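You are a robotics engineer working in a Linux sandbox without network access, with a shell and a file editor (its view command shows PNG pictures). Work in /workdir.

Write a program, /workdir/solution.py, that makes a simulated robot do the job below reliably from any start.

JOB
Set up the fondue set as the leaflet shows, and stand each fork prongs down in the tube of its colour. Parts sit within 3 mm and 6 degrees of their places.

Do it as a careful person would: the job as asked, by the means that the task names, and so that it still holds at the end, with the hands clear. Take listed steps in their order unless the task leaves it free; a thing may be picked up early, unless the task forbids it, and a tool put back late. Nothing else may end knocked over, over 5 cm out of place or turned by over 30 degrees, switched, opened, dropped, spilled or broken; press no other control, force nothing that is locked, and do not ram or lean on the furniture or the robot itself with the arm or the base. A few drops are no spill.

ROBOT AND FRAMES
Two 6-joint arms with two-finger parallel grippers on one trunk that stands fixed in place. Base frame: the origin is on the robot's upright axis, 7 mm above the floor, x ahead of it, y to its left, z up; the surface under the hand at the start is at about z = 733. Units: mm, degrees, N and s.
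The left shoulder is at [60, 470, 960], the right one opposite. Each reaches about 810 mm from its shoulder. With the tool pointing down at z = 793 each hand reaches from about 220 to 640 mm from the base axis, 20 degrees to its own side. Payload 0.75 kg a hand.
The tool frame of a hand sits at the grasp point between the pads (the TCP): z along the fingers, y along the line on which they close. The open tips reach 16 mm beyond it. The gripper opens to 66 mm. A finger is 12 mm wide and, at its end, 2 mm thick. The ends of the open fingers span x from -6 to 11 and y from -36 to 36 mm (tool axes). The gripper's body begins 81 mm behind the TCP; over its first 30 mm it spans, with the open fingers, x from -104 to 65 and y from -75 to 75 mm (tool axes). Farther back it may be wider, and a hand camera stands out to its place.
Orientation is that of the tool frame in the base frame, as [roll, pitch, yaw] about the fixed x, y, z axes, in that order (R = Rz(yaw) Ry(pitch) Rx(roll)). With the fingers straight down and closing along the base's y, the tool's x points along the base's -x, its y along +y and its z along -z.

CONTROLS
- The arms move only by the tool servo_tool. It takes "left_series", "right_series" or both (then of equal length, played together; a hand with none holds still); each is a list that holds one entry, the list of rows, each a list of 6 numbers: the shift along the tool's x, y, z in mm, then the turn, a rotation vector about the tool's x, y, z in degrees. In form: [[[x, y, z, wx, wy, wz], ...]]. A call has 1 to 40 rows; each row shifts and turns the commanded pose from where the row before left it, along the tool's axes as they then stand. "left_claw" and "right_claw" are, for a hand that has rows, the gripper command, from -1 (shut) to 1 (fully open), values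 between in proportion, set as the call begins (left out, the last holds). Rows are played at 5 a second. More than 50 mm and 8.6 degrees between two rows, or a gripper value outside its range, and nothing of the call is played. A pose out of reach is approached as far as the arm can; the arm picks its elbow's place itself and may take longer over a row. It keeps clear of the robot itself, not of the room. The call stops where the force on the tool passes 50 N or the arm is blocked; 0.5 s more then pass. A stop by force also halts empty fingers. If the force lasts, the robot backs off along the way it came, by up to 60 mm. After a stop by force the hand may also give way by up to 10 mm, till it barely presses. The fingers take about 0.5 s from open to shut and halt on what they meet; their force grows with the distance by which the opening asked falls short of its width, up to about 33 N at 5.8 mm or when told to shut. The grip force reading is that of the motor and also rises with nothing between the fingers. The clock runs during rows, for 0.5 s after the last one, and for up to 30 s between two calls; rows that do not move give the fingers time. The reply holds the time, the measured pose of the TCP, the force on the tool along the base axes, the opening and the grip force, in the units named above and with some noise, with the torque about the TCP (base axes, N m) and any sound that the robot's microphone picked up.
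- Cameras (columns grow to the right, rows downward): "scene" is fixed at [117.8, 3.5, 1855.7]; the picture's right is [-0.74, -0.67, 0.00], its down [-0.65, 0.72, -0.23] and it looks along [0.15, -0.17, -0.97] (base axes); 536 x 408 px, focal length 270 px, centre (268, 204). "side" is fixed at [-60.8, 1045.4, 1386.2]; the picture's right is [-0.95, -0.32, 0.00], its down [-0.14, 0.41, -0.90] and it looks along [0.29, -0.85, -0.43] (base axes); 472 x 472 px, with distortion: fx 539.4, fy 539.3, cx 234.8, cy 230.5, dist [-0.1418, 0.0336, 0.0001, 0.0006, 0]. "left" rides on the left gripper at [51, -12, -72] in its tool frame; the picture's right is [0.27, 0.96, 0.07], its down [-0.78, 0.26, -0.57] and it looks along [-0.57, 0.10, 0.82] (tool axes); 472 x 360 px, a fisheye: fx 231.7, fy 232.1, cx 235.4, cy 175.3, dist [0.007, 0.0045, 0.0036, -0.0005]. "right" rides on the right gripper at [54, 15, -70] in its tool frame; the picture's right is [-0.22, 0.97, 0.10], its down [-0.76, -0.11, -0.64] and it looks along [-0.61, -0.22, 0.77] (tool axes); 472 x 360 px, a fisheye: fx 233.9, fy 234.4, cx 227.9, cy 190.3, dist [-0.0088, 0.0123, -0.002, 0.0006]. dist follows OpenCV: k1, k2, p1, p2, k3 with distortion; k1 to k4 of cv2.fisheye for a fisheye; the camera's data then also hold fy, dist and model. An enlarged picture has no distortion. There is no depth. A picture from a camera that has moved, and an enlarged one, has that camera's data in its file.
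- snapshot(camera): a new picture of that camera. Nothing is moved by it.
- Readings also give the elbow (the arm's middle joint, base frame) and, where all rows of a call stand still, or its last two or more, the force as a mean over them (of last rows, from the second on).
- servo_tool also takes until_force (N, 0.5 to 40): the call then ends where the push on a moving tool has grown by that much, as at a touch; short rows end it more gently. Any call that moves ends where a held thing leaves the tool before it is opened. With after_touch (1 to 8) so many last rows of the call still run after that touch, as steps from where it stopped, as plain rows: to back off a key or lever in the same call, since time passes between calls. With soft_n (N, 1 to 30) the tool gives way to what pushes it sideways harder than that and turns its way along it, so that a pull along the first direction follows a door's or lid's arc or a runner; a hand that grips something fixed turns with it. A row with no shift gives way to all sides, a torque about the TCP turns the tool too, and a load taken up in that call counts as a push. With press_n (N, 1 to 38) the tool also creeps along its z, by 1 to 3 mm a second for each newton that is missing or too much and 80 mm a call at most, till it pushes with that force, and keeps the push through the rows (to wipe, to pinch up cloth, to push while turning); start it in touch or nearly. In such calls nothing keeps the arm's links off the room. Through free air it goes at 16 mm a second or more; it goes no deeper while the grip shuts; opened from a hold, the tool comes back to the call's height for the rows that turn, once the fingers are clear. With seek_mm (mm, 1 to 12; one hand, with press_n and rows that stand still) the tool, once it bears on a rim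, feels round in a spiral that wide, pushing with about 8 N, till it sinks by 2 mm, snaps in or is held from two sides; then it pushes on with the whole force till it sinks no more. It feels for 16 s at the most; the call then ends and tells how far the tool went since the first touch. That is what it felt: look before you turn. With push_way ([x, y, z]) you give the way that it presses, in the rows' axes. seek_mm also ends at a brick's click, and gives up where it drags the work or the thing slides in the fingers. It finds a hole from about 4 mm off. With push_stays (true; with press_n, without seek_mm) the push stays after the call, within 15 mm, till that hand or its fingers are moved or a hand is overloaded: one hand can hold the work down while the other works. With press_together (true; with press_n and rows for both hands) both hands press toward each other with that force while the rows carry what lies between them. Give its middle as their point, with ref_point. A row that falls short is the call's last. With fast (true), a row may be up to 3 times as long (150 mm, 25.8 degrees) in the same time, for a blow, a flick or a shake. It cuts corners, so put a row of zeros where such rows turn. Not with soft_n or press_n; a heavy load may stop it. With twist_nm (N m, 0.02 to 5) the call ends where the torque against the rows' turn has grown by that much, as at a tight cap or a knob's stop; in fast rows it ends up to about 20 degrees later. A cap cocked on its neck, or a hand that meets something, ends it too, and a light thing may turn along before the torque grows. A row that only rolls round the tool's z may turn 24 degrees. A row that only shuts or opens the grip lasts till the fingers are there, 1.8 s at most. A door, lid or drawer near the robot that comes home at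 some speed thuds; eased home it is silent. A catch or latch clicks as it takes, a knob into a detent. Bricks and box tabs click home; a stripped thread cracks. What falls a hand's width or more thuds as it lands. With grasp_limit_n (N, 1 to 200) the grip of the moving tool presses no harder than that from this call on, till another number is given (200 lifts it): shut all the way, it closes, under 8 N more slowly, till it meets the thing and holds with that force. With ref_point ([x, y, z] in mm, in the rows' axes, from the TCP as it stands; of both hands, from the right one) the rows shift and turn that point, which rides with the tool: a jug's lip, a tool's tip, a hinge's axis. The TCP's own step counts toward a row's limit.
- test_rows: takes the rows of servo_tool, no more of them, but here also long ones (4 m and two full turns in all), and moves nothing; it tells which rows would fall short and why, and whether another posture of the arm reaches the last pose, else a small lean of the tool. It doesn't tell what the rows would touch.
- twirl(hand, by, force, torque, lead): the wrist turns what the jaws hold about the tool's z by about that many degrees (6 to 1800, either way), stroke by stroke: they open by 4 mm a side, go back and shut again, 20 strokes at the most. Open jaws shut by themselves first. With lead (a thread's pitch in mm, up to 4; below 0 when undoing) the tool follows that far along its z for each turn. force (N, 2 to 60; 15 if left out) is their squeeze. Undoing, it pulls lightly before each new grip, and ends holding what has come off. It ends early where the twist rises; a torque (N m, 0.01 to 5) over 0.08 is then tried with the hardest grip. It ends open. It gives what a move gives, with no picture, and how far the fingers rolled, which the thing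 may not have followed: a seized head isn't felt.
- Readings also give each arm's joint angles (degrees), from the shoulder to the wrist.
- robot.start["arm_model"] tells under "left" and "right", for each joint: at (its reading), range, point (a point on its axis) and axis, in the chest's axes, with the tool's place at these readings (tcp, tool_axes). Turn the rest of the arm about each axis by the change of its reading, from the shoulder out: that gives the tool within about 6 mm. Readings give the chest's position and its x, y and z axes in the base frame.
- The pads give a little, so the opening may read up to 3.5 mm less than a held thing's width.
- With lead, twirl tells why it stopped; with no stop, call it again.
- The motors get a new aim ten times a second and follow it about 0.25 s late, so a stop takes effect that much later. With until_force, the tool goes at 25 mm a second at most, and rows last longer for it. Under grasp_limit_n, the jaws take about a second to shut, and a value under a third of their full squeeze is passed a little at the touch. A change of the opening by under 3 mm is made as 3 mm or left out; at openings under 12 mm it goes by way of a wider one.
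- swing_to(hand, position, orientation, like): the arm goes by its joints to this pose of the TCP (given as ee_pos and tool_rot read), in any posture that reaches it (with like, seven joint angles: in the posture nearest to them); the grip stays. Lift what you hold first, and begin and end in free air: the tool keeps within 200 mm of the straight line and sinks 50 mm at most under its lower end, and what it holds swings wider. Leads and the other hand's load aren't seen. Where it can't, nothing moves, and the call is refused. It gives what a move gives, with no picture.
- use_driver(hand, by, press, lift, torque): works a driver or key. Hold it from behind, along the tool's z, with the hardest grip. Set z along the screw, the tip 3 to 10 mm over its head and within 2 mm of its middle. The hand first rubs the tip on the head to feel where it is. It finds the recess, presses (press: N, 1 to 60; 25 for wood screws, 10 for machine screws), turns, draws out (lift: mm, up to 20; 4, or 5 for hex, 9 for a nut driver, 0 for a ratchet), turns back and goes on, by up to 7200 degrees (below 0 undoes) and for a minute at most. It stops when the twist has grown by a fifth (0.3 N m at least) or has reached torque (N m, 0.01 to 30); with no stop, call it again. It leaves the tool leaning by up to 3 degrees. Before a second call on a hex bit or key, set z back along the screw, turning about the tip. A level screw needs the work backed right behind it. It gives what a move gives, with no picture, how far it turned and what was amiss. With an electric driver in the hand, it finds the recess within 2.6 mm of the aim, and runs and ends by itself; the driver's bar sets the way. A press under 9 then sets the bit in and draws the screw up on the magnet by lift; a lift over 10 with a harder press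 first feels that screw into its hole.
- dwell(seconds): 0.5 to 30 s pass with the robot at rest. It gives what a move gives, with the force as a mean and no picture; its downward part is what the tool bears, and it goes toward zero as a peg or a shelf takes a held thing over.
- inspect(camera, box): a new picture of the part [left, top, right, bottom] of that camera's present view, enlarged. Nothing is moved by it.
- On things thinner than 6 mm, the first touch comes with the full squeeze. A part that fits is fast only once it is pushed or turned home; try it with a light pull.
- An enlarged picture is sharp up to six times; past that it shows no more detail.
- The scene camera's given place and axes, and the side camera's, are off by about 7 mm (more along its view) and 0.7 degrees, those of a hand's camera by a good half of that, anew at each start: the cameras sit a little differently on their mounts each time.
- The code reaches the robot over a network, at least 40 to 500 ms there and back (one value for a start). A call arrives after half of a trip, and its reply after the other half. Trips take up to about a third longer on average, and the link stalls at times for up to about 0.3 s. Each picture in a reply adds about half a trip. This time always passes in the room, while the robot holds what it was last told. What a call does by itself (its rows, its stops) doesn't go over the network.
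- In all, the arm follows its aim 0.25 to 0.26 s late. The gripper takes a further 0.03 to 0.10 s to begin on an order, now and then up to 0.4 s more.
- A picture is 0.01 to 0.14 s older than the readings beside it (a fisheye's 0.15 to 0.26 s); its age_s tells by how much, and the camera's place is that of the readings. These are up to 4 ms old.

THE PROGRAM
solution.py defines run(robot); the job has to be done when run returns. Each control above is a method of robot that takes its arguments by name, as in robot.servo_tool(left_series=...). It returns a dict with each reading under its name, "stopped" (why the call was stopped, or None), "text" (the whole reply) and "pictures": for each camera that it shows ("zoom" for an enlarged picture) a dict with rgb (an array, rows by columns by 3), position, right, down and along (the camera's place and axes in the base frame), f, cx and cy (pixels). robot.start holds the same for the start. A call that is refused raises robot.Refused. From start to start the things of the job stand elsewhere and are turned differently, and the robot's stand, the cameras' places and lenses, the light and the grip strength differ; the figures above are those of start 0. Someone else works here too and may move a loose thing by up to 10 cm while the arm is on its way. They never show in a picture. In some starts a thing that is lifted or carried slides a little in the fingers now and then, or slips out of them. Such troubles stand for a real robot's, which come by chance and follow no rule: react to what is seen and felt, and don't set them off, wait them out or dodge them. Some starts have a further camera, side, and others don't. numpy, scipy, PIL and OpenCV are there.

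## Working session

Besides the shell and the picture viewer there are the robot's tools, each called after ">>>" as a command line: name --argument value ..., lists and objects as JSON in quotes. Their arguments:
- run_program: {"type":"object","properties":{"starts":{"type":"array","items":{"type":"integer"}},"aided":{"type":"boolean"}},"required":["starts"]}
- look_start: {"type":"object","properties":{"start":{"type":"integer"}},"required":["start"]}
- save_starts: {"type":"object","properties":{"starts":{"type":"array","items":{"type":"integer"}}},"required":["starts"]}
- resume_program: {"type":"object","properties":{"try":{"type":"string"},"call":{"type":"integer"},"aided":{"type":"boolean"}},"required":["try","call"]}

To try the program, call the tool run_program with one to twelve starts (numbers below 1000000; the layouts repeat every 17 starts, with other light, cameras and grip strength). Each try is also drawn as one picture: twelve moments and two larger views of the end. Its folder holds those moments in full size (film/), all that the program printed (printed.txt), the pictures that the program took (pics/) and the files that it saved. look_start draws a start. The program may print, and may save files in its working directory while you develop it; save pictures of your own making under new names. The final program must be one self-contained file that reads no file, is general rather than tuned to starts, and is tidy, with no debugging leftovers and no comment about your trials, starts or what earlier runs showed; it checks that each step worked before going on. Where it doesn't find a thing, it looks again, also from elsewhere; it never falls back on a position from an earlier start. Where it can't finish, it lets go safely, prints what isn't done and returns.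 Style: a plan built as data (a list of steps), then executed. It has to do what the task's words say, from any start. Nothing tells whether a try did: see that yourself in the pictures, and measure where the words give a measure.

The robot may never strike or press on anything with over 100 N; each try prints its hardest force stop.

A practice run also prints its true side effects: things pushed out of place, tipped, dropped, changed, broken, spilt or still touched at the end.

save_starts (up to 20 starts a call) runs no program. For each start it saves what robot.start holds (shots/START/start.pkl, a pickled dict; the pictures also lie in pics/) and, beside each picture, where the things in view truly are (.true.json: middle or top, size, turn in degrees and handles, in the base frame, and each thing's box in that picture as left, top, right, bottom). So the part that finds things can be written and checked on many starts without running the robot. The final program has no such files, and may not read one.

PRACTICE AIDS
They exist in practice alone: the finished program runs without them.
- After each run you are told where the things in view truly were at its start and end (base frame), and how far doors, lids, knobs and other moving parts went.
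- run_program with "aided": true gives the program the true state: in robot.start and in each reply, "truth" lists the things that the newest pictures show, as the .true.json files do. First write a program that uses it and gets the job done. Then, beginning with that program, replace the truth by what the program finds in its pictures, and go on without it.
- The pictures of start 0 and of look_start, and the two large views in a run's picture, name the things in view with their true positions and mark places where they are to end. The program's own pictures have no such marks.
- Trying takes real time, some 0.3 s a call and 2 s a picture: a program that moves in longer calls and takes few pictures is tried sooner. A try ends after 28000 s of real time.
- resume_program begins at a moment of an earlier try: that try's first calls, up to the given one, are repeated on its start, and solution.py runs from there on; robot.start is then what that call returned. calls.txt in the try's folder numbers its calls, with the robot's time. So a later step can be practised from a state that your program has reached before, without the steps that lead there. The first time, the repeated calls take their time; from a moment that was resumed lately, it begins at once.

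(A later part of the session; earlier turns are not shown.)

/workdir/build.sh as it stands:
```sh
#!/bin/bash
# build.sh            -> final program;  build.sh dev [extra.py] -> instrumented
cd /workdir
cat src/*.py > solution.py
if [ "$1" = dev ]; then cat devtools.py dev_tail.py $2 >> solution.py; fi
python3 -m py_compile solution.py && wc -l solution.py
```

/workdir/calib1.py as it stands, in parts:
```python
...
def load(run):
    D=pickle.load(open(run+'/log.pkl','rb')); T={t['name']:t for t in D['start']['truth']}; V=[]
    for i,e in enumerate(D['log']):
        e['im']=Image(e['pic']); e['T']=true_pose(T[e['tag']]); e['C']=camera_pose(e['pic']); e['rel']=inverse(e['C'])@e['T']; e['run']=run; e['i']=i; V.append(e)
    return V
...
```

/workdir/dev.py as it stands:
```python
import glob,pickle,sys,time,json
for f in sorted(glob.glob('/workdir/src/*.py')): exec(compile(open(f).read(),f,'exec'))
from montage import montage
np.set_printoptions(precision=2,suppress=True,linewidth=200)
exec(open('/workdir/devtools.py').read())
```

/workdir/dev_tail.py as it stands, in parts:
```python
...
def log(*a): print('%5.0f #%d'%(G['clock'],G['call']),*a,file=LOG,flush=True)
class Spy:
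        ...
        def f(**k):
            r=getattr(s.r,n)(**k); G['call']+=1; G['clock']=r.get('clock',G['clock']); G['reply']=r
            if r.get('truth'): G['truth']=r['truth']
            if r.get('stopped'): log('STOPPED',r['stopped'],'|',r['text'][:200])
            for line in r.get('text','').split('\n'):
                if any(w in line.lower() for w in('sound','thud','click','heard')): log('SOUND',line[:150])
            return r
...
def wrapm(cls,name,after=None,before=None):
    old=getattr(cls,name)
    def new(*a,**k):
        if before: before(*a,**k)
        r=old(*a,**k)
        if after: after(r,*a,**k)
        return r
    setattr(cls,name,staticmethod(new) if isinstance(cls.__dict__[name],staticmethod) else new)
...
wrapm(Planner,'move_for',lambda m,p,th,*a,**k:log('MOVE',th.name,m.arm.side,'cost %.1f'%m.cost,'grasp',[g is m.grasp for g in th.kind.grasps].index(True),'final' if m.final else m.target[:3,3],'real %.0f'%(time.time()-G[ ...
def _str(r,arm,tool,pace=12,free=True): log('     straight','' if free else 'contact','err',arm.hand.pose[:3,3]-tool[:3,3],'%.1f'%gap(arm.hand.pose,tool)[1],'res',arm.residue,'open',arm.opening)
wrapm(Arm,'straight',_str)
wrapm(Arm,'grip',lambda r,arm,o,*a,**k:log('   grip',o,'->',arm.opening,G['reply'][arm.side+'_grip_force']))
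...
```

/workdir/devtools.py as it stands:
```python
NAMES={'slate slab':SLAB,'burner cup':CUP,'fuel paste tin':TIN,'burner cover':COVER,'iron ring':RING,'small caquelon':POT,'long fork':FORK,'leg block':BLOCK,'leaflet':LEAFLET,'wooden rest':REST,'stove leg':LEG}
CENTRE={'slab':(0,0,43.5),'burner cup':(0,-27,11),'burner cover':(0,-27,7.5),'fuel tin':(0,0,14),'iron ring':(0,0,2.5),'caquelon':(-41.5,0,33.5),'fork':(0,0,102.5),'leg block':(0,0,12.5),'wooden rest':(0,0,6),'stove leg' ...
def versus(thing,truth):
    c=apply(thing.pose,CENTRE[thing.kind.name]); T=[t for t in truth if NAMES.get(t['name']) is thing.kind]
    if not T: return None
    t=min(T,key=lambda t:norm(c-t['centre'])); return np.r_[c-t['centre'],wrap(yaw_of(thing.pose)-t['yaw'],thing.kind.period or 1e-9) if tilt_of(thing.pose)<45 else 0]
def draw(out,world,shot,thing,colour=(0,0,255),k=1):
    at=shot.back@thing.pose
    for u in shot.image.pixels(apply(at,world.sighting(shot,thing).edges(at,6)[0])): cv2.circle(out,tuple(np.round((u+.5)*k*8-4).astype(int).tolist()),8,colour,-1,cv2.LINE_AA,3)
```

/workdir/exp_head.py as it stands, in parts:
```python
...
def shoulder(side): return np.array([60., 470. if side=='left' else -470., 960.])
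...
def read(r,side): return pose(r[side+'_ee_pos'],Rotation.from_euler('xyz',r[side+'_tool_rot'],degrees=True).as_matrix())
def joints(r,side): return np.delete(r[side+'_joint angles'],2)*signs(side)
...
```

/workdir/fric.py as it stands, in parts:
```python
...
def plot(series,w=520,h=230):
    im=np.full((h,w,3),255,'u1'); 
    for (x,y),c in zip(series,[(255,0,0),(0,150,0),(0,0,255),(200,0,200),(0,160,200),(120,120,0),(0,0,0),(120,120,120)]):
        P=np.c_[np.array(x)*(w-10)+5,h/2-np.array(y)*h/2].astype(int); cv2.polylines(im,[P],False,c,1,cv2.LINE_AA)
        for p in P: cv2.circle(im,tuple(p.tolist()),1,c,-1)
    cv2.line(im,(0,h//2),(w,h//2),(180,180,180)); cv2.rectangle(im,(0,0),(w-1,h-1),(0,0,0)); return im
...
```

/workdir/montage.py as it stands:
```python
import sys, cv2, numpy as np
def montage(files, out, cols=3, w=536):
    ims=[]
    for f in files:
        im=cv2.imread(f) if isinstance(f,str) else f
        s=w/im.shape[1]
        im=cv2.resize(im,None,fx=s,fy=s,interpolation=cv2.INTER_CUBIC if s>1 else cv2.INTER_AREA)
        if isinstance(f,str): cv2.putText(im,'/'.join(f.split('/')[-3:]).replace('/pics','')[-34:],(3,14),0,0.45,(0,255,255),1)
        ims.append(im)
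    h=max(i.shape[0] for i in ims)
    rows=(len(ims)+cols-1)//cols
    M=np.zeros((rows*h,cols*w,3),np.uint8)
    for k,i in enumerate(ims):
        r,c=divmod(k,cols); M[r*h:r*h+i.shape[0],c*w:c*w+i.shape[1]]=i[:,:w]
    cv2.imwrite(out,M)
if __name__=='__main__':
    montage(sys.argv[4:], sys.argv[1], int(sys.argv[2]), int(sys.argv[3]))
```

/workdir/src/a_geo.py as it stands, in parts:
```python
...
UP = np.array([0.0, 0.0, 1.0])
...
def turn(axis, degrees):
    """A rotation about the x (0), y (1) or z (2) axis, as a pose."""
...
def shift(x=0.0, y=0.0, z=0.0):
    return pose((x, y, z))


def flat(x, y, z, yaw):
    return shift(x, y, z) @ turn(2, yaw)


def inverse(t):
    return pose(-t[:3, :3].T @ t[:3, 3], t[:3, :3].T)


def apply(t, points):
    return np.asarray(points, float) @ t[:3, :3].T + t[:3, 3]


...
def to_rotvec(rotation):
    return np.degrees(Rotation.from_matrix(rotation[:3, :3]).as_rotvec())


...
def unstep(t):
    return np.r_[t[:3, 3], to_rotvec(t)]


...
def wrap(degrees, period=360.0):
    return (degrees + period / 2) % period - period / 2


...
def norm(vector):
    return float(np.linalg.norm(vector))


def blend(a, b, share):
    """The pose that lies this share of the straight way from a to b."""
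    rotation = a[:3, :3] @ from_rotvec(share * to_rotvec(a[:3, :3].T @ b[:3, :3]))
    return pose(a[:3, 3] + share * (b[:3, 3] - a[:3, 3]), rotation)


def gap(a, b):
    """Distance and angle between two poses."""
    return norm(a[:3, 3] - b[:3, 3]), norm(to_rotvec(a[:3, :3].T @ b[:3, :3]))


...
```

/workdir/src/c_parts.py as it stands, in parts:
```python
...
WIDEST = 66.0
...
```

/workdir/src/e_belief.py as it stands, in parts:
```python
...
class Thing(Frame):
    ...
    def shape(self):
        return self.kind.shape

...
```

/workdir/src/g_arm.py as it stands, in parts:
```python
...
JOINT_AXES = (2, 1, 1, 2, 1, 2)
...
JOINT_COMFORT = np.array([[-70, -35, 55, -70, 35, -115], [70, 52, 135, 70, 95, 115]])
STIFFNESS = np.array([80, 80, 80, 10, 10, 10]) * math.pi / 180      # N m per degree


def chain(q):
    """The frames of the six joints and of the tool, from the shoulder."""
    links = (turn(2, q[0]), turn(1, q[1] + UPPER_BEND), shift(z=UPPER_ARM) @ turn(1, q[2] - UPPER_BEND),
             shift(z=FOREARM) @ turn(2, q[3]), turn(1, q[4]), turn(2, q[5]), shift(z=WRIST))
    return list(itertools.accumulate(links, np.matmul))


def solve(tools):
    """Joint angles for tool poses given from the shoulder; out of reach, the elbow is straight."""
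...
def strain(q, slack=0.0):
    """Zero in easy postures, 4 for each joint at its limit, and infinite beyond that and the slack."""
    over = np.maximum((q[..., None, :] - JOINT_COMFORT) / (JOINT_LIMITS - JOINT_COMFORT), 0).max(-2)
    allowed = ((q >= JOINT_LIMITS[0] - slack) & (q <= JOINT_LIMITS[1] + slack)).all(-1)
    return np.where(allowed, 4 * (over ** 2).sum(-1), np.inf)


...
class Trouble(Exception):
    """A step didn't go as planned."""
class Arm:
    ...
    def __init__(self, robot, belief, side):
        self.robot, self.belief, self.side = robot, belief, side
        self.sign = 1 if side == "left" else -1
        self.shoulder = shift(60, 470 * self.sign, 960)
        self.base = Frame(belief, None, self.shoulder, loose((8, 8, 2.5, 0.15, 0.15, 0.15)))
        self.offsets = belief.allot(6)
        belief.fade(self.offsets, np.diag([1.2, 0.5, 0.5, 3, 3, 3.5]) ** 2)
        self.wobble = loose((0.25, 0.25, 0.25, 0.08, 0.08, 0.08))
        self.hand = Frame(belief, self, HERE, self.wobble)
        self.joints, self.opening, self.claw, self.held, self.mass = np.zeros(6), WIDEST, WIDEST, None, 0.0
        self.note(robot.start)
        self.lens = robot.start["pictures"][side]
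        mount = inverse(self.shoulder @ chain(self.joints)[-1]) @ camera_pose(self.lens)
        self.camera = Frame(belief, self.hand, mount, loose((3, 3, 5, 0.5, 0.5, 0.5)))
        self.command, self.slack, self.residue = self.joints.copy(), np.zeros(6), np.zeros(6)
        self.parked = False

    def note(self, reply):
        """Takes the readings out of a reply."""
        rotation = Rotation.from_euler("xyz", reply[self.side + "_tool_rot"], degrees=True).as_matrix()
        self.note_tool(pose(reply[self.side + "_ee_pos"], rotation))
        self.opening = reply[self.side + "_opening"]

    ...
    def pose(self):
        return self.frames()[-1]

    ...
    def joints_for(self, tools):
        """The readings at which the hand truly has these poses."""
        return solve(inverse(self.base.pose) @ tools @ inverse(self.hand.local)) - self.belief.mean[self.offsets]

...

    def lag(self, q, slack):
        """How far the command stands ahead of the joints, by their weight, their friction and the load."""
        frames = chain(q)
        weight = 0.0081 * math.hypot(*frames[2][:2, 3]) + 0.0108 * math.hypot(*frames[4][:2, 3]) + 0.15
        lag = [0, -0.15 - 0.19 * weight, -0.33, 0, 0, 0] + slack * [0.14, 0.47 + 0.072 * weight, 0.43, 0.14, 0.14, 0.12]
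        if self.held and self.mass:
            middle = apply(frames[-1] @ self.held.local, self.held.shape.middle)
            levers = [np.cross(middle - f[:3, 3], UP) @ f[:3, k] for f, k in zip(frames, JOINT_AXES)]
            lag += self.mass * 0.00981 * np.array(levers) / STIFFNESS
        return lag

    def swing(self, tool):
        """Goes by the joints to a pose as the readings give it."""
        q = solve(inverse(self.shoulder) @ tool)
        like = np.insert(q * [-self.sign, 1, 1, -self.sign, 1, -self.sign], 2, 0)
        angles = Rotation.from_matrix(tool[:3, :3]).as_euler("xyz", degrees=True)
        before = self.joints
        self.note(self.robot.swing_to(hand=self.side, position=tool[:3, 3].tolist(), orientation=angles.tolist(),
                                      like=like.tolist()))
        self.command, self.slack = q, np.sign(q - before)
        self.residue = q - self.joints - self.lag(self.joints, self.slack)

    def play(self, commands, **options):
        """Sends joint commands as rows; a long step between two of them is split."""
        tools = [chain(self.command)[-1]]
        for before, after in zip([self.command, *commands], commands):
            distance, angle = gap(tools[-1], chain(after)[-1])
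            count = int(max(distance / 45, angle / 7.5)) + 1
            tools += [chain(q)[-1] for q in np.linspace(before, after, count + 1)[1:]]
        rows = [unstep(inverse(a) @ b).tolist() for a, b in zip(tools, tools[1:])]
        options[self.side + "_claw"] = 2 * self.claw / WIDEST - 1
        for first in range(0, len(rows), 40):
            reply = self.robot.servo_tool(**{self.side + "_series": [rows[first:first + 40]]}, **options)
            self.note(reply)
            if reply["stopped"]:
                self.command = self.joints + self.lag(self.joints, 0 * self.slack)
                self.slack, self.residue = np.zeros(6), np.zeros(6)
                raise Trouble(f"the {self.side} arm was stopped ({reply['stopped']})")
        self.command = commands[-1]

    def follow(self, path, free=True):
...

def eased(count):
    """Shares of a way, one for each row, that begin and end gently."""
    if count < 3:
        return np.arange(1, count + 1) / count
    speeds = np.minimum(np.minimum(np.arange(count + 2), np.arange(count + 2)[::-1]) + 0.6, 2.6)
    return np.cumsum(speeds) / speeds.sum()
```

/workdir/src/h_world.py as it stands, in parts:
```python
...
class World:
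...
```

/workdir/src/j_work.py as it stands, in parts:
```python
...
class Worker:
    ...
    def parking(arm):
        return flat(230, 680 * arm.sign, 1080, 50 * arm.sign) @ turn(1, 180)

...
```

```bash
cd /workdir && cat > t_q.py <<'EOF'
exec(open('dev.py').read())
from fric import plot
D=pickle.load(open('runs/013_start4/d.pkl','rb')); rows=[]
for name,L in D.items():
    T=np.array([e[0] for e in L]); P=np.array([e[1] for e in L]); R=Rotation.from_euler('xyz',[e[2] for e in L],degrees=True)
    rot=np.array([to_rotvec(r@T[0,:3,:3].T) for r in R.as_matrix()]); q=np.array([e[4] for e in L]); x=np.linspace(0,1,len(L))
    a=plot([(x,(P-P[0])[:,k]/8) for k in range(3)],440,220); b=plot([(x,(rot-rot[0])[:,k]/3.2) for k in range(3)],440,220); c=plot([(x,(q-q[0])[:,k]/3.2) for k in range(6)],440,220)
    cv2.putText(a,name,(5,15),0,.5,(0,0,0)); rows.append(np.hstack([a,b,c]))
cv2.imwrite('v/q.png',np.vstack(rows))
EOF
python3 t_q.py
```

```text
(no output)
```

View /workdir/v/q.png

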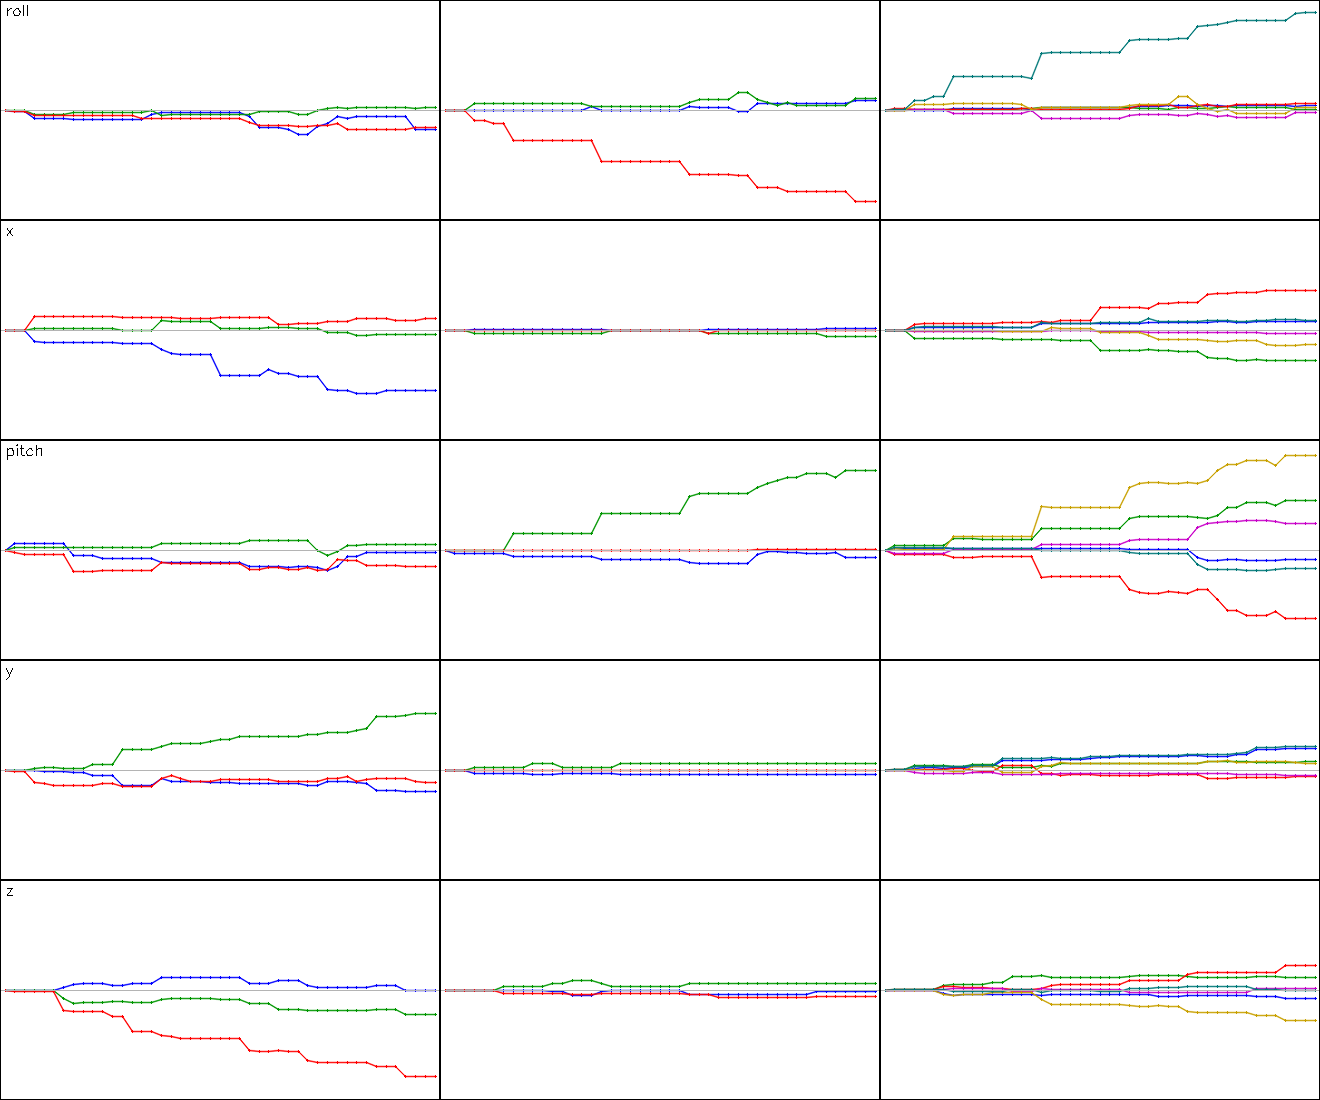

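```bash
cd /workdir && cat > t_q2.py <<'EOF'
exec(open('dev.py').read())
D=pickle.load(open('runs/013_start4/d.pkl','rb'))
for name in sys.argv[1:]:
    last=None; print(name)
    for k,(T,p,r,ja,q,qc) in enumerate(D[name]):
        now=np.r_[p,r]
        if last is None or np.abs(wrap(now-last)).max()>.15:
            R=Rotation.from_matrix(T[:3,:3]); print(k,T[:3,3],np.round(R.as_euler('xyz')*100,2),np.round(R.as_quat()*100,2),'|',p,r,'lag',qc-q); last=now
EOF
python3 t_q2.py roll pitch x | cut -c1-200
```

```text
roll
0 [ 470. -300.  960.] [ 312.67   17.39 -305.32] [-4.47 99.52  1.13  8.64] | [470.0, -300.9, 956.4] [179.3, 9.5, -174.6] lag [ 0.14 -0.41 -0.08 -0.08  0.02  0.48]
3 [ 470. -300.  960.] [ 312.61   17.39 -305.64] [-4.31 99.53  1.14  8.64] | [469.4, -301.2, 956.0] [179.3, 9.3, -174.9] lag [ 0.15 -0.43 -0.11 -0.1  -0.14  0.38]
7 [ 470. -300.  960.] [ 312.54   17.38 -306.06] [-4.1  99.53  1.16  8.64] | [469.3, -301.1, 956.0] [179.3, 9.3, -175.5] lag [ 0.09 -0.43 -0.1   0.01 -0.17 -0.09]
14 [ 470. -300.  960.] [ 312.41   17.37 -306.81] [-3.74 99.55  1.19  8.63] | [469.3, -301.1, 955.8] [179.3, 9.3, -175.5] lag [ 0.09 -0.45 -0.12  0.01 -0.13  0.33]
15 [ 470. -300.  960.] [ 312.39   17.36 -306.91] [-3.69 99.55  1.19  8.63] | [469.7, -300.9, 955.8] [179.2, 9.4, -175.5] lag [ 0.11 -0.45 -0.13 -0.06  0.01  0.45]
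16 [ 470. -300.  960.] [ 312.37   17.36 -307.02] [-3.63 99.55  1.2   8.63] | [469.8, -301.3, 955.8] [179.3, 9.4, -176.1] lag [ 0.08 -0.47 -0.09  0.16 -0.07 -0.21]
25 [ 470. -300.  960.] [ 312.21   17.34 -307.98] [-3.16 99.57  1.24  8.63] | [469.5, -301.2, 955.5] [179.2, 9.3, -176.5] lag [ 0.08 -0.49 -0.11  0.09 -0.1  -0.04]
26 [ 470. -300.  960.] [ 312.19   17.34 -308.08] [-3.11 99.57  1.24  8.63] | [468.7, -301.0, 955.3] [179.2, 9.2, -176.5] lag [ 0.03 -0.44 -0.22  0.06 -0.15 -0.02]
30 [ 470. -300.  960.] [ 312.11   17.33 -308.51] [-2.9  99.58  1.26  8.62] | [468.2, -301.2, 955.2] [179.3, 9.0, -176.5] lag [ 0.01 -0.48 -0.16  0.08 -0.39  0.19]
32 [ 470. -300.  960.] [ 312.08   17.33 -308.72] [-2.8  99.58  1.27  8.62] | [468.8, -300.9, 955.3] [179.1, 9.2, -176.9] lag [ 0.04 -0.45 -0.2   0.02 -0.13 -0.03]
33 [ 470. -300.  960.] [ 312.06   17.33 -308.83] [-2.75 99.58  1.28  8.62] | [469.0, -300.8, 955.3] [179.1, 9.3, -176.9] lag [ 0.02 -0.44 -0.23  0.06 -0.02 -0.01]
34 [ 470. -300.  960.] [ 312.04   17.33 -308.93] [-2.69 99.58  1.28  8.62] | [469.5, -300.7, 955.4] [179.1, 9.4, -176.9] lag [ 0.02 -0.47 -0.18  0.1   0.05  0.04]
35 [ 470. -300.  960.] [ 312.02   17.32 -309.04] [-2.64 99.58  1.29  8.62] | [469.4, -300.8, 955.0] [179.1, 9.3, -177.0] lag [ 0.03 -0.52 -0.17  0.08 -0.    0.02]
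42 [ 470. -300.  960.] [ 311.89   17.31 -309.78] [-2.28 99.59  1.32  8.62] | [468.6, -300.8, 955.1] [179.0, 9.2, -177.3] lag [ 0.03 -0.43 -0.28 -0.01 -0.06  0.18]
pitch
0 [ 470. -300.  960.] [-314.16    8.97 -296.71] [-8.71 99.52  0.39  4.47] | [467.1, -301.6, 954.8] [-179.6, 4.2, -169.9] lag [-0.03 -0.28 -0.57  0.18 -0.16 -0.01]
1 [ 470. -300.  960.] [-314.16    8.87 -296.71] [-8.71 99.52  0.39  4.41] | [467.6, -301.4, 954.6] [-179.5, 4.2, -169.9] lag [-0.09 -0.37 -0.48  0.3  -0.13 -0.1 ]
7 [ 470. -300.  960.] [-314.16    8.24 -296.71] [-8.71 99.53  0.36  4.1 ] | [466.7, -301.4, 953.2] [-179.5, 3.7, -169.9] lag [-0.12 -0.37 -0.75  0.27  0.01 -0.13]
10 [ 470. -300.  960.] [-314.16    7.92 -296.71] [-8.71 99.54  0.35  3.95] | [466.5, -301.4, 953.3] [-179.5, 3.7, -169.9] lag [-0.15 -0.22 -0.96  0.32  0.25 -0.17]
16 [ 470. -300.  960.] [-314.16    7.3  -296.71] [-8.71 99.55  0.32  3.63] | [466.2, -301.1, 953.9] [-179.5, 3.1, -169.9] lag [-0.17 -0.31 -0.7   0.26 -0.16 -0.17]
25 [ 470. -300.  960.] [-314.16    6.35 -296.71] [-8.71 99.57  0.28  3.16] | [465.9, -300.9, 953.4] [-179.5, 2.6, -169.9] lag [-0.22 -0.27 -0.86  0.27  0.   -0.21]
32 [ 470. -300.  960.] [-314.16    5.62 -296.71] [-8.71 99.58  0.24  2.8 ] | [465.8, -301.6, 953.3] [-179.8, 2.4, -169.9] lag [-0.02 -0.02 -1.26  0.01  0.44  0.06]
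33 [ 470. -300.  960.] [-314.16    5.52 -296.71] [-8.71 99.58  0.24  2.75] | [465.6, -302.0, 953.4] [-179.9, 2.3, -169.9] lag [ 0.06  0.03 -1.32 -0.1   0.43  0.18]
34 [ 470. -300.  960.] [-314.16    5.41 -296.71] [-8.71 99.58  0.24  2.69] | [465.9, -301.7, 954.1] [-179.9, 2.2, -169.9] lag [ 0.05 -0.03 -1.09 -0.11  0.22  0.17]
35 [ 470. -300.  960.] [-314.16    5.31 -296.71] [-8.71 99.58  0.23  2.64] | [466.6, -301.3, 954.0] [-179.9, 2.1, -169.9] lag [ 0.04 -0.21 -0.84 -0.12  0.11  0.16]
37 [ 470. -300.  960.] [-314.16    5.1  -296.71] [-8.71 99.59  0.22  2.54] | [466.9, -301.2, 953.7] [-179.9, 2.0, -169.9] lag [ 0.04 -0.27 -0.81 -0.12  0.16  0.16]
x
0 [ 458.22 -302.08  957.89] [-314.16   17.45 -296.71] [-8.68 99.24  0.76  8.68] | [458.3, -303.1, 941.9] [-179.6, 7.8, -169.8] lag [ 0.22 -2.19  0.11 -0.22 -0.14  0.43]
3 [ 457.78 -302.15  957.81] [-314.16   17.45 -296.71] [-8.68 99.24  0.76  8.68] | [457.5, -303.0, 942.9] [-179.6, 7.9, -169.8] lag [ 0.16 -2.02  0.07 -0.19 -0.17  0.37]
12 [ 456.47 -302.39  957.58] [-314.16   17.45 -296.71] [-8.68 99.24  0.76  8.68] | [457.3, -303.1, 942.8] [-179.6, 7.9, -169.8] lag [ 0.21 -2.2   0.35 -0.2  -0.27  0.43]
16 [ 455.89 -302.49  957.47] [-314.16   17.45 -296.71] [-8.68 99.24  0.76  8.68] | [456.9, -302.4, 942.8] [-179.6, 7.9, -169.8] lag [ 0.12 -2.28  0.49 -0.19 -0.32  0.33]
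17 [ 455.74 -302.51  957.45] [-314.16   17.45 -296.71] [-8.68 99.24  0.76  8.68] | [456.6, -302.5, 942.8] [-179.6, 7.8, -169.8] lag [ 0.13 -2.31  0.54 -0.22 -0.44  0.36]
22 [ 455.02 -302.64  957.32] [-314.16   17.45 -296.71] [-8.68 99.24  0.76  8.68] | [455.0, -303.0, 942.8] [-179.6, 7.8, -169.8] lag [ 0.13 -2.14  0.31 -0.22 -0.39  0.36]
27 [ 454.29 -302.77  957.19] [-314.16   17.45 -296.71] [-8.68 99.24  0.76  8.68] | [455.4, -302.9, 942.8] [-179.6, 7.9, -169.9] lag [ 0.15 -2.27  0.52 -0.18 -0.37  0.26]
28 [ 454.14 -302.8   957.16] [-314.16   17.45 -296.71] [-8.68 99.24  0.76  8.68] | [455.1, -302.9, 942.3] [-179.6, 7.9, -169.8] lag [ 0.14 -2.28  0.43 -0.19 -0.27  0.36]
30 [ 453.85 -302.85  957.11] [-314.16   17.45 -296.71] [-8.68 99.24  0.76  8.68] | [454.9, -303.0, 942.4] [-179.6, 7.9, -169.8] lag [ 0.15 -2.28  0.46 -0.19 -0.3   0.37]
33 [ 453.42 -302.92  957.03] [-314.16   17.45 -296.71] [-8.68 99.24  0.76  8.68] | [454.0, -303.3, 942.5] [-179.6, 7.9, -169.8] lag [ 0.16 -2.18  0.35 -0.19 -0.29  0.37]
36 [ 452.98 -303.    956.95] [-314.16   17.45 -296.71] [-8.68 99.24  0.76  8.68] | [453.7, -303.5, 942.7] [-179.6, 7.9, -169.8] lag [ 0.18 -2.18  0.4  -0.2  -0.34  0.4 ]
39 [ 452.54 -303.08  956.87] [-314.16   17.45 -296.71] [-8.68 99.24  0.76  8.68] | [453.9, -303.4, 942.7] [-179.6, 8.0, -169.8] lag [ 0.18 -2.23  0.48 -0.17 -0.27  0.39]
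```

```bash
cd /workdir && cat > x_modes.py <<'EOF'
def experiment(robot):
    world=World(robot); arm=world.arms[0]; np.set_printoptions(precision=2); one=np.ones(6); e6=np.eye(6)[5]; rng=np.random.default_rng(0)
    def test(name,f,n=12):
        arm.swing(flat(520,-400,1060,10)@turn(1,150)); arm.play([arm.command+2*one]); q0=arm.command.copy(); L=[]
        for k in range(n): arm.play(f(q0,k)); L.append(arm.command-arm.joints)
        L=np.array(L); d=np.diff(L,axis=0); log(name,'mean',L.mean(0),'sd',d.std(0)/2**.5)
        if name in 'EF': log('\n',L)
    test('A',lambda q0,k:[arm.command+.2*n*one for n in(1,2,3)])
    test('B',lambda q0,k:[arm.command+n*(.2*one+2*e6) for n in(1,2,3)])
    test('C',lambda q0,k:[arm.command+.6*one])
    test('D',lambda q0,k:[arm.command+.6*one+5*e6])
    test('E',lambda q0,k:[q0-4*one,q0-4*one,q0-2*one,q0-one,q0])
    test('F',lambda q0,k:[q0-4*one,q0-4*one,q0-2*one,q0-rng.uniform(.7,1.3,6),q0])
    test('G',lambda q0,k:[q0-4*one,q0-4*one,q0-2*one,q0-one,q0+.05*k*one])
    test('H',lambda q0,k:[arm.command+.6*one,arm.command+.6*one+3*e6,arm.command+.6*one+3*e6])
EOF
./build.sh dev x_modes.py
```

```text
1783 solution.py
```

>>> run_program --starts '[4]'

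```text
start 4: the program ran to its end; ended at 145 s after 112 calls; force stops 0; side effects: none; picture: runs/014_start4/film.png
truly, at the start (base frame, mm): slate slab middle [515.0, -206.0, 775.0], turned -113.0 degrees; burner cup middle [333.0, -193.0, 742.0], turned 149.0 degrees; fuel paste tin middle [317.0, -329.0, 745.0], turned 64.0 degrees; burner cover middle [349.0, -19.0, 739.0], turned -15.0 degrees; stove leg middle [300.0, -448.0, 781.0], turned -49.0 degrees; stove leg middle [292.0, -489.0, 781.0], turned -78.0 degrees; stove leg middle [285.0, -531.0, 781.0], turned -134.0 degrees; iron ring middle [561.0, 109.0, 746.0], turned 67.0 degrees; small caquelon middle [488.0, -586.0, 765.0], turned 29.0 degrees; long fork middle [483.0, 188.0, 737.0], turned -111.0 degrees; long fork middle [442.0, 163.0, 737.0], turned -110.0 degrees; long fork middle [382.0, 157.0, 737.0], turned -104.0 degrees; long fork middle [331.0, 144.0, 737.0], turned -100.0 degrees; leg block middle [292.0, -489.0, 744.0], turned -100.0 degrees; wooden rest middle [562.0, 105.0, 737.0], turned -124.0 degrees; leaflet middle [805.0, -291.0, 864.0], turned -102.0 degrees
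truly, at the end (base frame, mm): slate slab middle [515.0, -206.0, 775.0], turned -113.0 degrees; burner cup middle [333.0, -193.0, 742.0], turned 149.0 degrees; fuel paste tin middle [317.0, -329.0, 745.0], turned 64.0 degrees; burner cover middle [349.0, -19.0, 739.0], turned -15.0 degrees; stove leg middle [300.0, -448.0, 781.0], turned -49.0 degrees; stove leg middle [292.0, -489.0, 781.0], turned -78.0 degrees; stove leg middle [285.0, -531.0, 781.0], turned -134.0 degrees; iron ring middle [561.0, 109.0, 746.0], turned 67.0 degrees; small caquelon middle [488.0, -586.0, 765.0], turned 29.0 degrees; long fork middle [483.0, 188.0, 737.0], turned -111.0 degrees; long fork middle [442.0, 163.0, 737.0], turned -110.0 degrees; long fork middle [382.0, 157.0, 737.0], turned -104.0 degrees; long fork middle [331.0, 144.0, 737.0], turned -100.0 degrees; leg block middle [292.0, -489.0, 744.0], turned -100.0 degrees; wooden rest middle [562.0, 105.0, 737.0], turned -124.0 degrees; leaflet middle [805.0, -291.0, 864.0], turned -102.0 degrees
```

```bash
cd /workdir && cat runs/014_start4/log.txt
```

```text
   17 #14 A mean [ 0.08 -0.08 -0.09  0.29  0.31  0.18] sd [0.08 0.16 0.1  0.19 0.12 0.13]
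   33 #28 B mean [ 0.15 -0.3   0.22  0.18  0.08  0.3 ] sd [0.11 0.07 0.13 0.17 0.08 0.19]
   45 #42 C mean [ 0.09  0.01 -0.06  0.22  0.21  0.13] sd [0.1  0.06 0.12 0.13 0.15 0.11]
   57 #56 D mean [ 0.23 -0.03  0.03  0.22  0.12  0.37] sd [0.11 0.09 0.18 0.16 0.19 0.18]
   81 #70 E mean [ 0.28 -0.27  0.3   0.21  0.18  0.27] sd [0.13 0.2  0.33 0.14 0.22 0.21]
   81 #70 
 [[ 0.03 -0.04 -0.29  0.7   0.58 -0.21]
 [ 0.23 -0.36  0.3   0.15  0.1   0.44]
 [ 0.25 -0.55  0.67  0.24  0.12  0.23]
 [ 0.2  -0.58  0.61  0.21  0.21  0.29]
 [ 0.38 -0.82  1.24  0.23 -0.19  0.25]
 [ 0.55 -0.45  0.77 -0.08 -0.29  0.56]
 [ 0.51  0.17 -0.12  0.13  0.28  0.71]
 [ 0.42 -0.07 -0.06  0.2   0.36  0.33]
 [-0.01 -0.1  -0.34  0.25  0.69  0.18]
 [ 0.05 -0.12  0.03  0.19  0.36 -0.1 ]
 [ 0.3   0.01  0.16  0.19  0.17  0.12]
 [ 0.48 -0.3   0.69  0.07 -0.25  0.42]]
  105 #84 F mean [ 0.31 -0.27  0.17  0.24  0.22  0.36] sd [0.12 0.18 0.3  0.13 0.26 0.15]
  105 #84 
 [[ 0.04 -0.18  0.13  0.63  0.11 -0.27]
 [ 0.06 -0.42  0.43  0.62  0.24 -0.24]
 [ 0.14 -0.49  0.1   0.33  0.54  0.01]
 [ 0.25 -0.47  0.48  0.26  0.12  0.4 ]
 [ 0.17 -0.22  0.02  0.36  0.43  0.38]
 [ 0.52 -0.39  0.1  -0.02  0.41  0.62]
 [ 0.26  0.13 -0.25  0.3   0.35  0.3 ]
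 [ 0.45  0.03  0.03  0.17 -0.13  0.62]
 [ 0.41 -0.46  0.6   0.12 -0.01  0.52]
 [ 0.63 -0.24 -0.21  0.03  0.67  0.71]
 [ 0.44 -0.29  0.18  0.05  0.13  0.69]
 [ 0.37 -0.22  0.38  0.09 -0.23  0.58]]
  129 #98 G mean [ 0.16 -0.25  0.26  0.41  0.08  0.06] sd [0.09 0.23 0.31 0.15 0.17 0.2 ]
  145 #112 H mean [ 0.11 -0.18  0.07  0.1   0.04  0.29] sd [0.08 0.07 0.11 0.11 0.11 0.18]
  145 #112 END real 64
```

```bash
cd /workdir && python3 - <<'EOF'
import re
s=open('src/g_arm.py').read()
a=s.index('    def lag(self, q, slack):'); b=s.index('def eased(count):')
new='''    def lag(self, q, slack):
        """How far the command stands ahead of joints that are pushed forward (slack 1), back (-1) or not at all."""
        frames = chain(q)
        weight = 0.0081 * math.hypot(*frames[2][:2, 3]) + 0.0108 * math.hypot(*frames[4][:2, 3]) + 0.15
        lag = [0, -0.15 - 0.19 * weight, -0.33, 0, 0, 0] + slack * [0.16, 0.5 + 0.072 * weight, 0.45, 0.16, 0.16, 0.16]
        if self.held and self.mass:
            middle = apply(frames[-1] @ self.held.local, self.held.shape.middle)
            levers = [np.cross(middle - f[:3, 3], UP) @ f[:3, k] for f, k in zip(frames, JOINT_AXES)]
            lag += self.mass * 0.00981 * np.array(levers) / STIFFNESS
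        return lag + self.residue[0] + slack * self.residue[1]

    def learn(self, rate):
        """After a move in free air, corrects the middle and the width of the lag of the joints that were pushed."""
        miss = (self.command - self.joints - self.lag(self.joints, self.slack)) * np.abs(self.slack)
        self.residue = self.residue + rate * np.array([0.6 * miss, 0.4 * miss * self.slack])

    def swing(self, tool):
        """Goes by the joints to a pose as the readings give it."""
        q = solve(inverse(self.shoulder) @ tool)
        like = np.insert(q * [-self.sign, 1, 1, -self.sign, 1, -self.sign], 2, 0)
        angles = Rotation.from_matrix(tool[:3, :3]).as_euler("xyz", degrees=True)
        self.command, self.slack = q, np.sign(q - self.joints)
        self.note(self.robot.swing_to(hand=self.side, position=tool[:3, 3].tolist(), orientation=angles.tolist(),
                                      like=like.tolist()))

    def play(self, commands, **options):
        """Sends joint commands as rows; a long step between two of them is split."""
        tools = [chain(self.command)[-1]]
        for before, after in zip([self.command, *commands], commands):
            distance, angle = gap(tools[-1], chain(after)[-1])
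            count = int(max(distance / 45, angle / 7.5)) + 1
            tools += [chain(q)[-1] for q in np.linspace(before, after, count + 1)[1:]]
        rows = [unstep(inverse(a) @ b).tolist() for a, b in zip(tools, tools[1:])]
        options[self.side + "_claw"] = 2 * self.claw / WIDEST - 1
        for first in range(0, len(rows), 40):
            reply = self.robot.servo_tool(**{self.side + "_series": [rows[first:first + 40]]}, **options)
            self.note(reply)
            if reply["stopped"]:
                self.command, self.slack = self.joints + self.lag(self.joints, np.zeros(6)), np.zeros(6)
                raise Trouble(f"the {self.side} arm was stopped ({reply['stopped']})")
        self.command = commands[-1]

    def follow(self, path, rate=0.2):
        """Moves through joint readings, one for each row, and first takes up the slack of each joint."""
        slacks = np.clip(np.diff([self.joints, *path], axis=0) / 0.02, -1, 1)
        commands = [q + self.lag(q, slack) for q, slack in zip(path, slacks)]
        if np.abs(slacks[0] - self.slack)[:3].max() > 0.6:
            commands.insert(0, self.joints + self.lag(self.joints, 0.8 * slacks[0]))
        self.parked = False
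        self.play(commands)
        self.slack = slacks[-1]
        self.learn(rate)

    def straight(self, tool, pace=12.0, rate=0.2):
        """Moves the hand straight to a pose, by about so many millimetres a row."""
        start = self.hand.pose
        distance, angle = gap(start, tool)
        shares = eased(int(max(distance / pace, angle / 3)) + 1)
        path = self.joints_for(np.array([blend(start, tool, share) for share in shares]))
        if np.isinf(strain(path, 7)).any():
            raise Trouble(f"the {self.side} arm can't go straight there")
        self.follow(path, rate)

    def creep(self, tool, point, rate=0.4, pace=3.0):
        """A short move that brings a point of the hand to its place. A large joint stays where it is
        if the wrist can make up for it, since it never stops just where it should."""
        wanted, spot = self.joints_for(tool) - self.joints, apply(self.hand.pose, point)
        effects = np.transpose([np.r_[np.radians(np.cross(f[:3, k], spot - f[:3, 3])), f[:3, k]]
                                for f, k in zip(self.frames(), JOINT_AXES)]) / TOLERANCES[:, None]
        options = []
        for moving in itertools.product((False, True), repeat=3):
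            free, change = np.array([*moving, True, True, True]), np.zeros(6)
            change[free] = np.linalg.lstsq(effects[:, free], effects @ wanted, rcond=None)[0]
            scatter = free * np.where(np.sign(change) == np.sign(self.slack), 0.1, 0.16)
            options.append((norm(effects @ (change - wanted)) ** 2 + norm(effects * scatter) ** 2, moving, change))
        change = min(options, key=lambda option: option[:2])[2]
        count = int(gap(self.hand.pose, tool)[0] / pace) + 1
        self.follow(self.joints + eased(count)[:, None] * change, rate)

    def grip(self, opening, rows=3, **options):
        self.claw = float(np.clip(opening, 0, WIDEST))
        self.play([self.command] * rows, **options)


'''
s=s[:a]+new+s[b:]
s=s.replace("self.joints.copy(), np.zeros(6), np.zeros(6)\n        self.parked","self.joints.copy(), np.zeros(6), np.zeros((2, 6))\n        self.parked")
s=s.replace("# N m per degree\n","# N m per degree\nTOLERANCES = np.array([0.5, 0.5, 0.8, 0.6, 0.6, 0.6])                # of a fine move, along and round the base axes\n")
open('src/g_arm.py','w').write(s)
s=open('dev_tail.py').read()
s=s.replace("""def _str(r,arm,tool,pace=12,free=True): log('     straight','' if free else 'contact','err',arm.hand.pose[:3,3]-tool[:3,3],'%.1f'%gap(arm.hand.pose,tool)[1],'res',arm.residue,'open',arm.opening)
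wrapm(Arm,'straight',_str)""","""def _str(r,arm,tool,*a,**k): log('     straight err',arm.hand.pose[:3,3]-tool[:3,3],'%.1f'%gap(arm.hand.pose,tool)[1],'open',arm.opening)
wrapm(Arm,'straight',_str)
def _crp(r,arm,tool,point,*a,**k): log('     creep err',apply(arm.hand.pose,point)-apply(tool,point),'%.1f'%gap(arm.hand.pose,tool)[1],'sl',''.join('-0+'[int(round(v))+1] for v in arm.slack),'res',arm.residue[0],arm.residue[1,:3],'open',arm.opening)
wrapm(Arm,'creep',_crp)""")
open('dev_tail.py','w').write(s)
EOF
cat > x_ctl.py <<'EOF'
def experiment(robot):
    world=World(robot); rng=np.random.default_rng(1); P=np.array([0,0,20.]); out=[]
    for a in world.arms: a.swing(Worker.parking(a))
    for arm in world.arms:
      for k in range(10):
        while 1:
            t=shift(*arm.shoulder[:3,3])@turn(2,-arm.sign*rng.uniform(-10,25))@shift(rng.uniform(280,520),0,-40)@turn(2,rng.uniform(-60,60))@turn(1,180-rng.uniform(0,35))@turn(2,rng.uniform(-60,60))
            if strain(arm.joints_for(t))<3: break
        q=arm.joints_for(shift(z=30)@t); n=int(np.abs(q-arm.joints).max()/6)+3; arm.follow(arm.joints+eased(n)[:,None]*(q-arm.joints)); log('target',np.round(q))
        err=lambda h:apply(arm.hand.pose,P)-apply(shift(z=h)@t,P)
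        arm.creep(shift(z=14)@t,P); e14=err(14); arm.creep(shift(z=6)@t,P); e6=err(6)
        for n in range(8):
            arm.creep(shift(z=min(2.5,err(0)[2]))@t,P)
            if norm(err(0)[:2])<.7 and err(0)[2]<3.5: break
        e2=err(2.5); arm.creep(shift(z=-1)@t,P); out.append(np.r_[norm(e14[:2]),e14[2],norm(e6[:2]),e6[2],n+1,norm(e2[:2]),e2[2],norm(err(-1)[:2]),err(-1)[2]])
        arm.straight(shift(z=45)@t)
      arm.swing(Worker.parking(arm))
    log('\n',np.array(out),'\nrms',np.sqrt((np.array(out)**2).mean(0)))
EOF
./build.sh dev x_ctl.py
```

```text
1796 solution.py
```

>>> run_program --starts '[4,2]'

```text
start 4: the program ran to its end; ended at 269 s after 150 calls; force stops 0; side effects: none; picture: runs/015_start4/film.png
truly, at the start (base frame, mm): slate slab middle [515.0, -206.0, 775.0], turned -113.0 degrees; burner cup middle [333.0, -193.0, 742.0], turned 149.0 degrees; fuel paste tin middle [317.0, -329.0, 745.0], turned 64.0 degrees; burner cover middle [349.0, -19.0, 739.0], turned -15.0 degrees; stove leg middle [300.0, -448.0, 781.0], turned -49.0 degrees; stove leg middle [292.0, -489.0, 781.0], turned -78.0 degrees; stove leg middle [285.0, -531.0, 781.0], turned -134.0 degrees; iron ring middle [561.0, 109.0, 746.0], turned 67.0 degrees; small caquelon middle [488.0, -586.0, 765.0], turned 29.0 degrees; long fork middle [483.0, 188.0, 737.0], turned -111.0 degrees; long fork middle [442.0, 163.0, 737.0], turned -110.0 degrees; long fork middle [382.0, 157.0, 737.0], turned -104.0 degrees; long fork middle [331.0, 144.0, 737.0], turned -100.0 degrees; leg block middle [292.0, -489.0, 744.0], turned -100.0 degrees; wooden rest middle [562.0, 105.0, 737.0], turned -124.0 degrees; leaflet middle [805.0, -291.0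, 864.0], turned -102.0 degrees
truly, at the end (base frame, mm): slate slab middle [515.0, -206.0, 775.0], turned -113.0 degrees; burner cup middle [333.0, -193.0, 742.0], turned 149.0 degrees; fuel paste tin middle [317.0, -329.0, 745.0], turned 64.0 degrees; burner cover middle [349.0, -19.0, 739.0], turned -15.0 degrees; stove leg middle [300.0, -448.0, 781.0], turned -49.0 degrees; stove leg middle [292.0, -489.0, 781.0], turned -78.0 degrees; stove leg middle [285.0, -531.0, 781.0], turned -134.0 degrees; iron ring middle [561.0, 109.0, 746.0], turned 67.0 degrees; small caquelon middle [488.0, -586.0, 765.0], turned 29.0 degrees; long fork middle [483.0, 188.0, 737.0], turned -111.0 degrees; long fork middle [442.0, 163.0, 737.0], turned -110.0 degrees; long fork middle [382.0, 157.0, 737.0], turned -104.0 degrees; long fork middle [331.0, 144.0, 737.0], turned -100.0 degrees; leg block middle [292.0, -489.0, 744.0], turned -100.0 degrees

start 2: the program ran to its end; ended at 259 s after 138 calls; force stops 0; side effects: none; picture: runs/015_start2/film.png
truly, at the start (base frame, mm): slate slab middle [560.0, -86.0, 777.0], turned -77.0 degrees; burner cup middle [345.0, -143.0, 744.0], turned -177.0 degrees; fuel paste tin middle [405.0, -233.0, 747.0], turned -73.0 degrees; burner cover middle [353.0, 48.0, 741.0], turned -29.0 degrees; stove leg middle [435.0, -406.0, 783.0], turned -150.0 degrees; stove leg middle [425.0, -447.0, 783.0], turned -45.0 degrees; stove leg middle [415.0, -487.0, 783.0], turned 27.0 degrees; iron ring middle [544.0, 170.0, 748.0], turned -54.0 degrees; small caquelon middle [642.0, -370.0, 767.0], turned -102.0 degrees; long fork middle [326.0, 221.0, 739.0], turned 84.0 degrees; long fork middle [281.0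, 134.0, 739.0], turned 90.0 degrees; long fork middle [374.0, 223.0, 739.0], turned 96.0 degrees; long fork middle [441.0, 231.0, 739.0], turned 79.0 degrees; leg block middle [425.0, -447.0, 746.0], turned -104.0 degrees; wooden rest middle [541.0, 173.0, 739.0], turned -89.0 degrees
truly, at the end (base frame, mm): slate slab middle [560.0, -86.0, 777.0], turned -77.0 degrees; burner cup middle [345.0, -143.0, 744.0], turned -177.0 degrees; fuel paste tin middle [405.0, -233.0, 747.0], turned -73.0 degrees; burner cover middle [353.0, 48.0, 741.0], turned -29.0 degrees; stove leg middle [435.0, -406.0, 783.0], turned -150.0 degrees; stove leg middle [425.0, -447.0, 783.0], turned -45.0 degrees; stove leg middle [415.0, -487.0, 783.0], turned 27.0 degrees; iron ring middle [544.0, 170.0, 748.0], turned -54.0 degrees; small caquelon middle [642.0, -370.0, 767.0], turned -102.0 degrees; long fork middle [326.0, 221.0, 739.0], turned 84.0 degrees; long fork middle [281.0, 134.0, 739.0], turned 90.0 degrees; long fork middle [374.0, 223.0, 739.0], turned 96.0 degrees; long fork middle [441.0, 231.0, 739.0], turned 79.0 degrees; leg block middle [425.0, -447.0, 746.0], turned -104.0 degrees
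```

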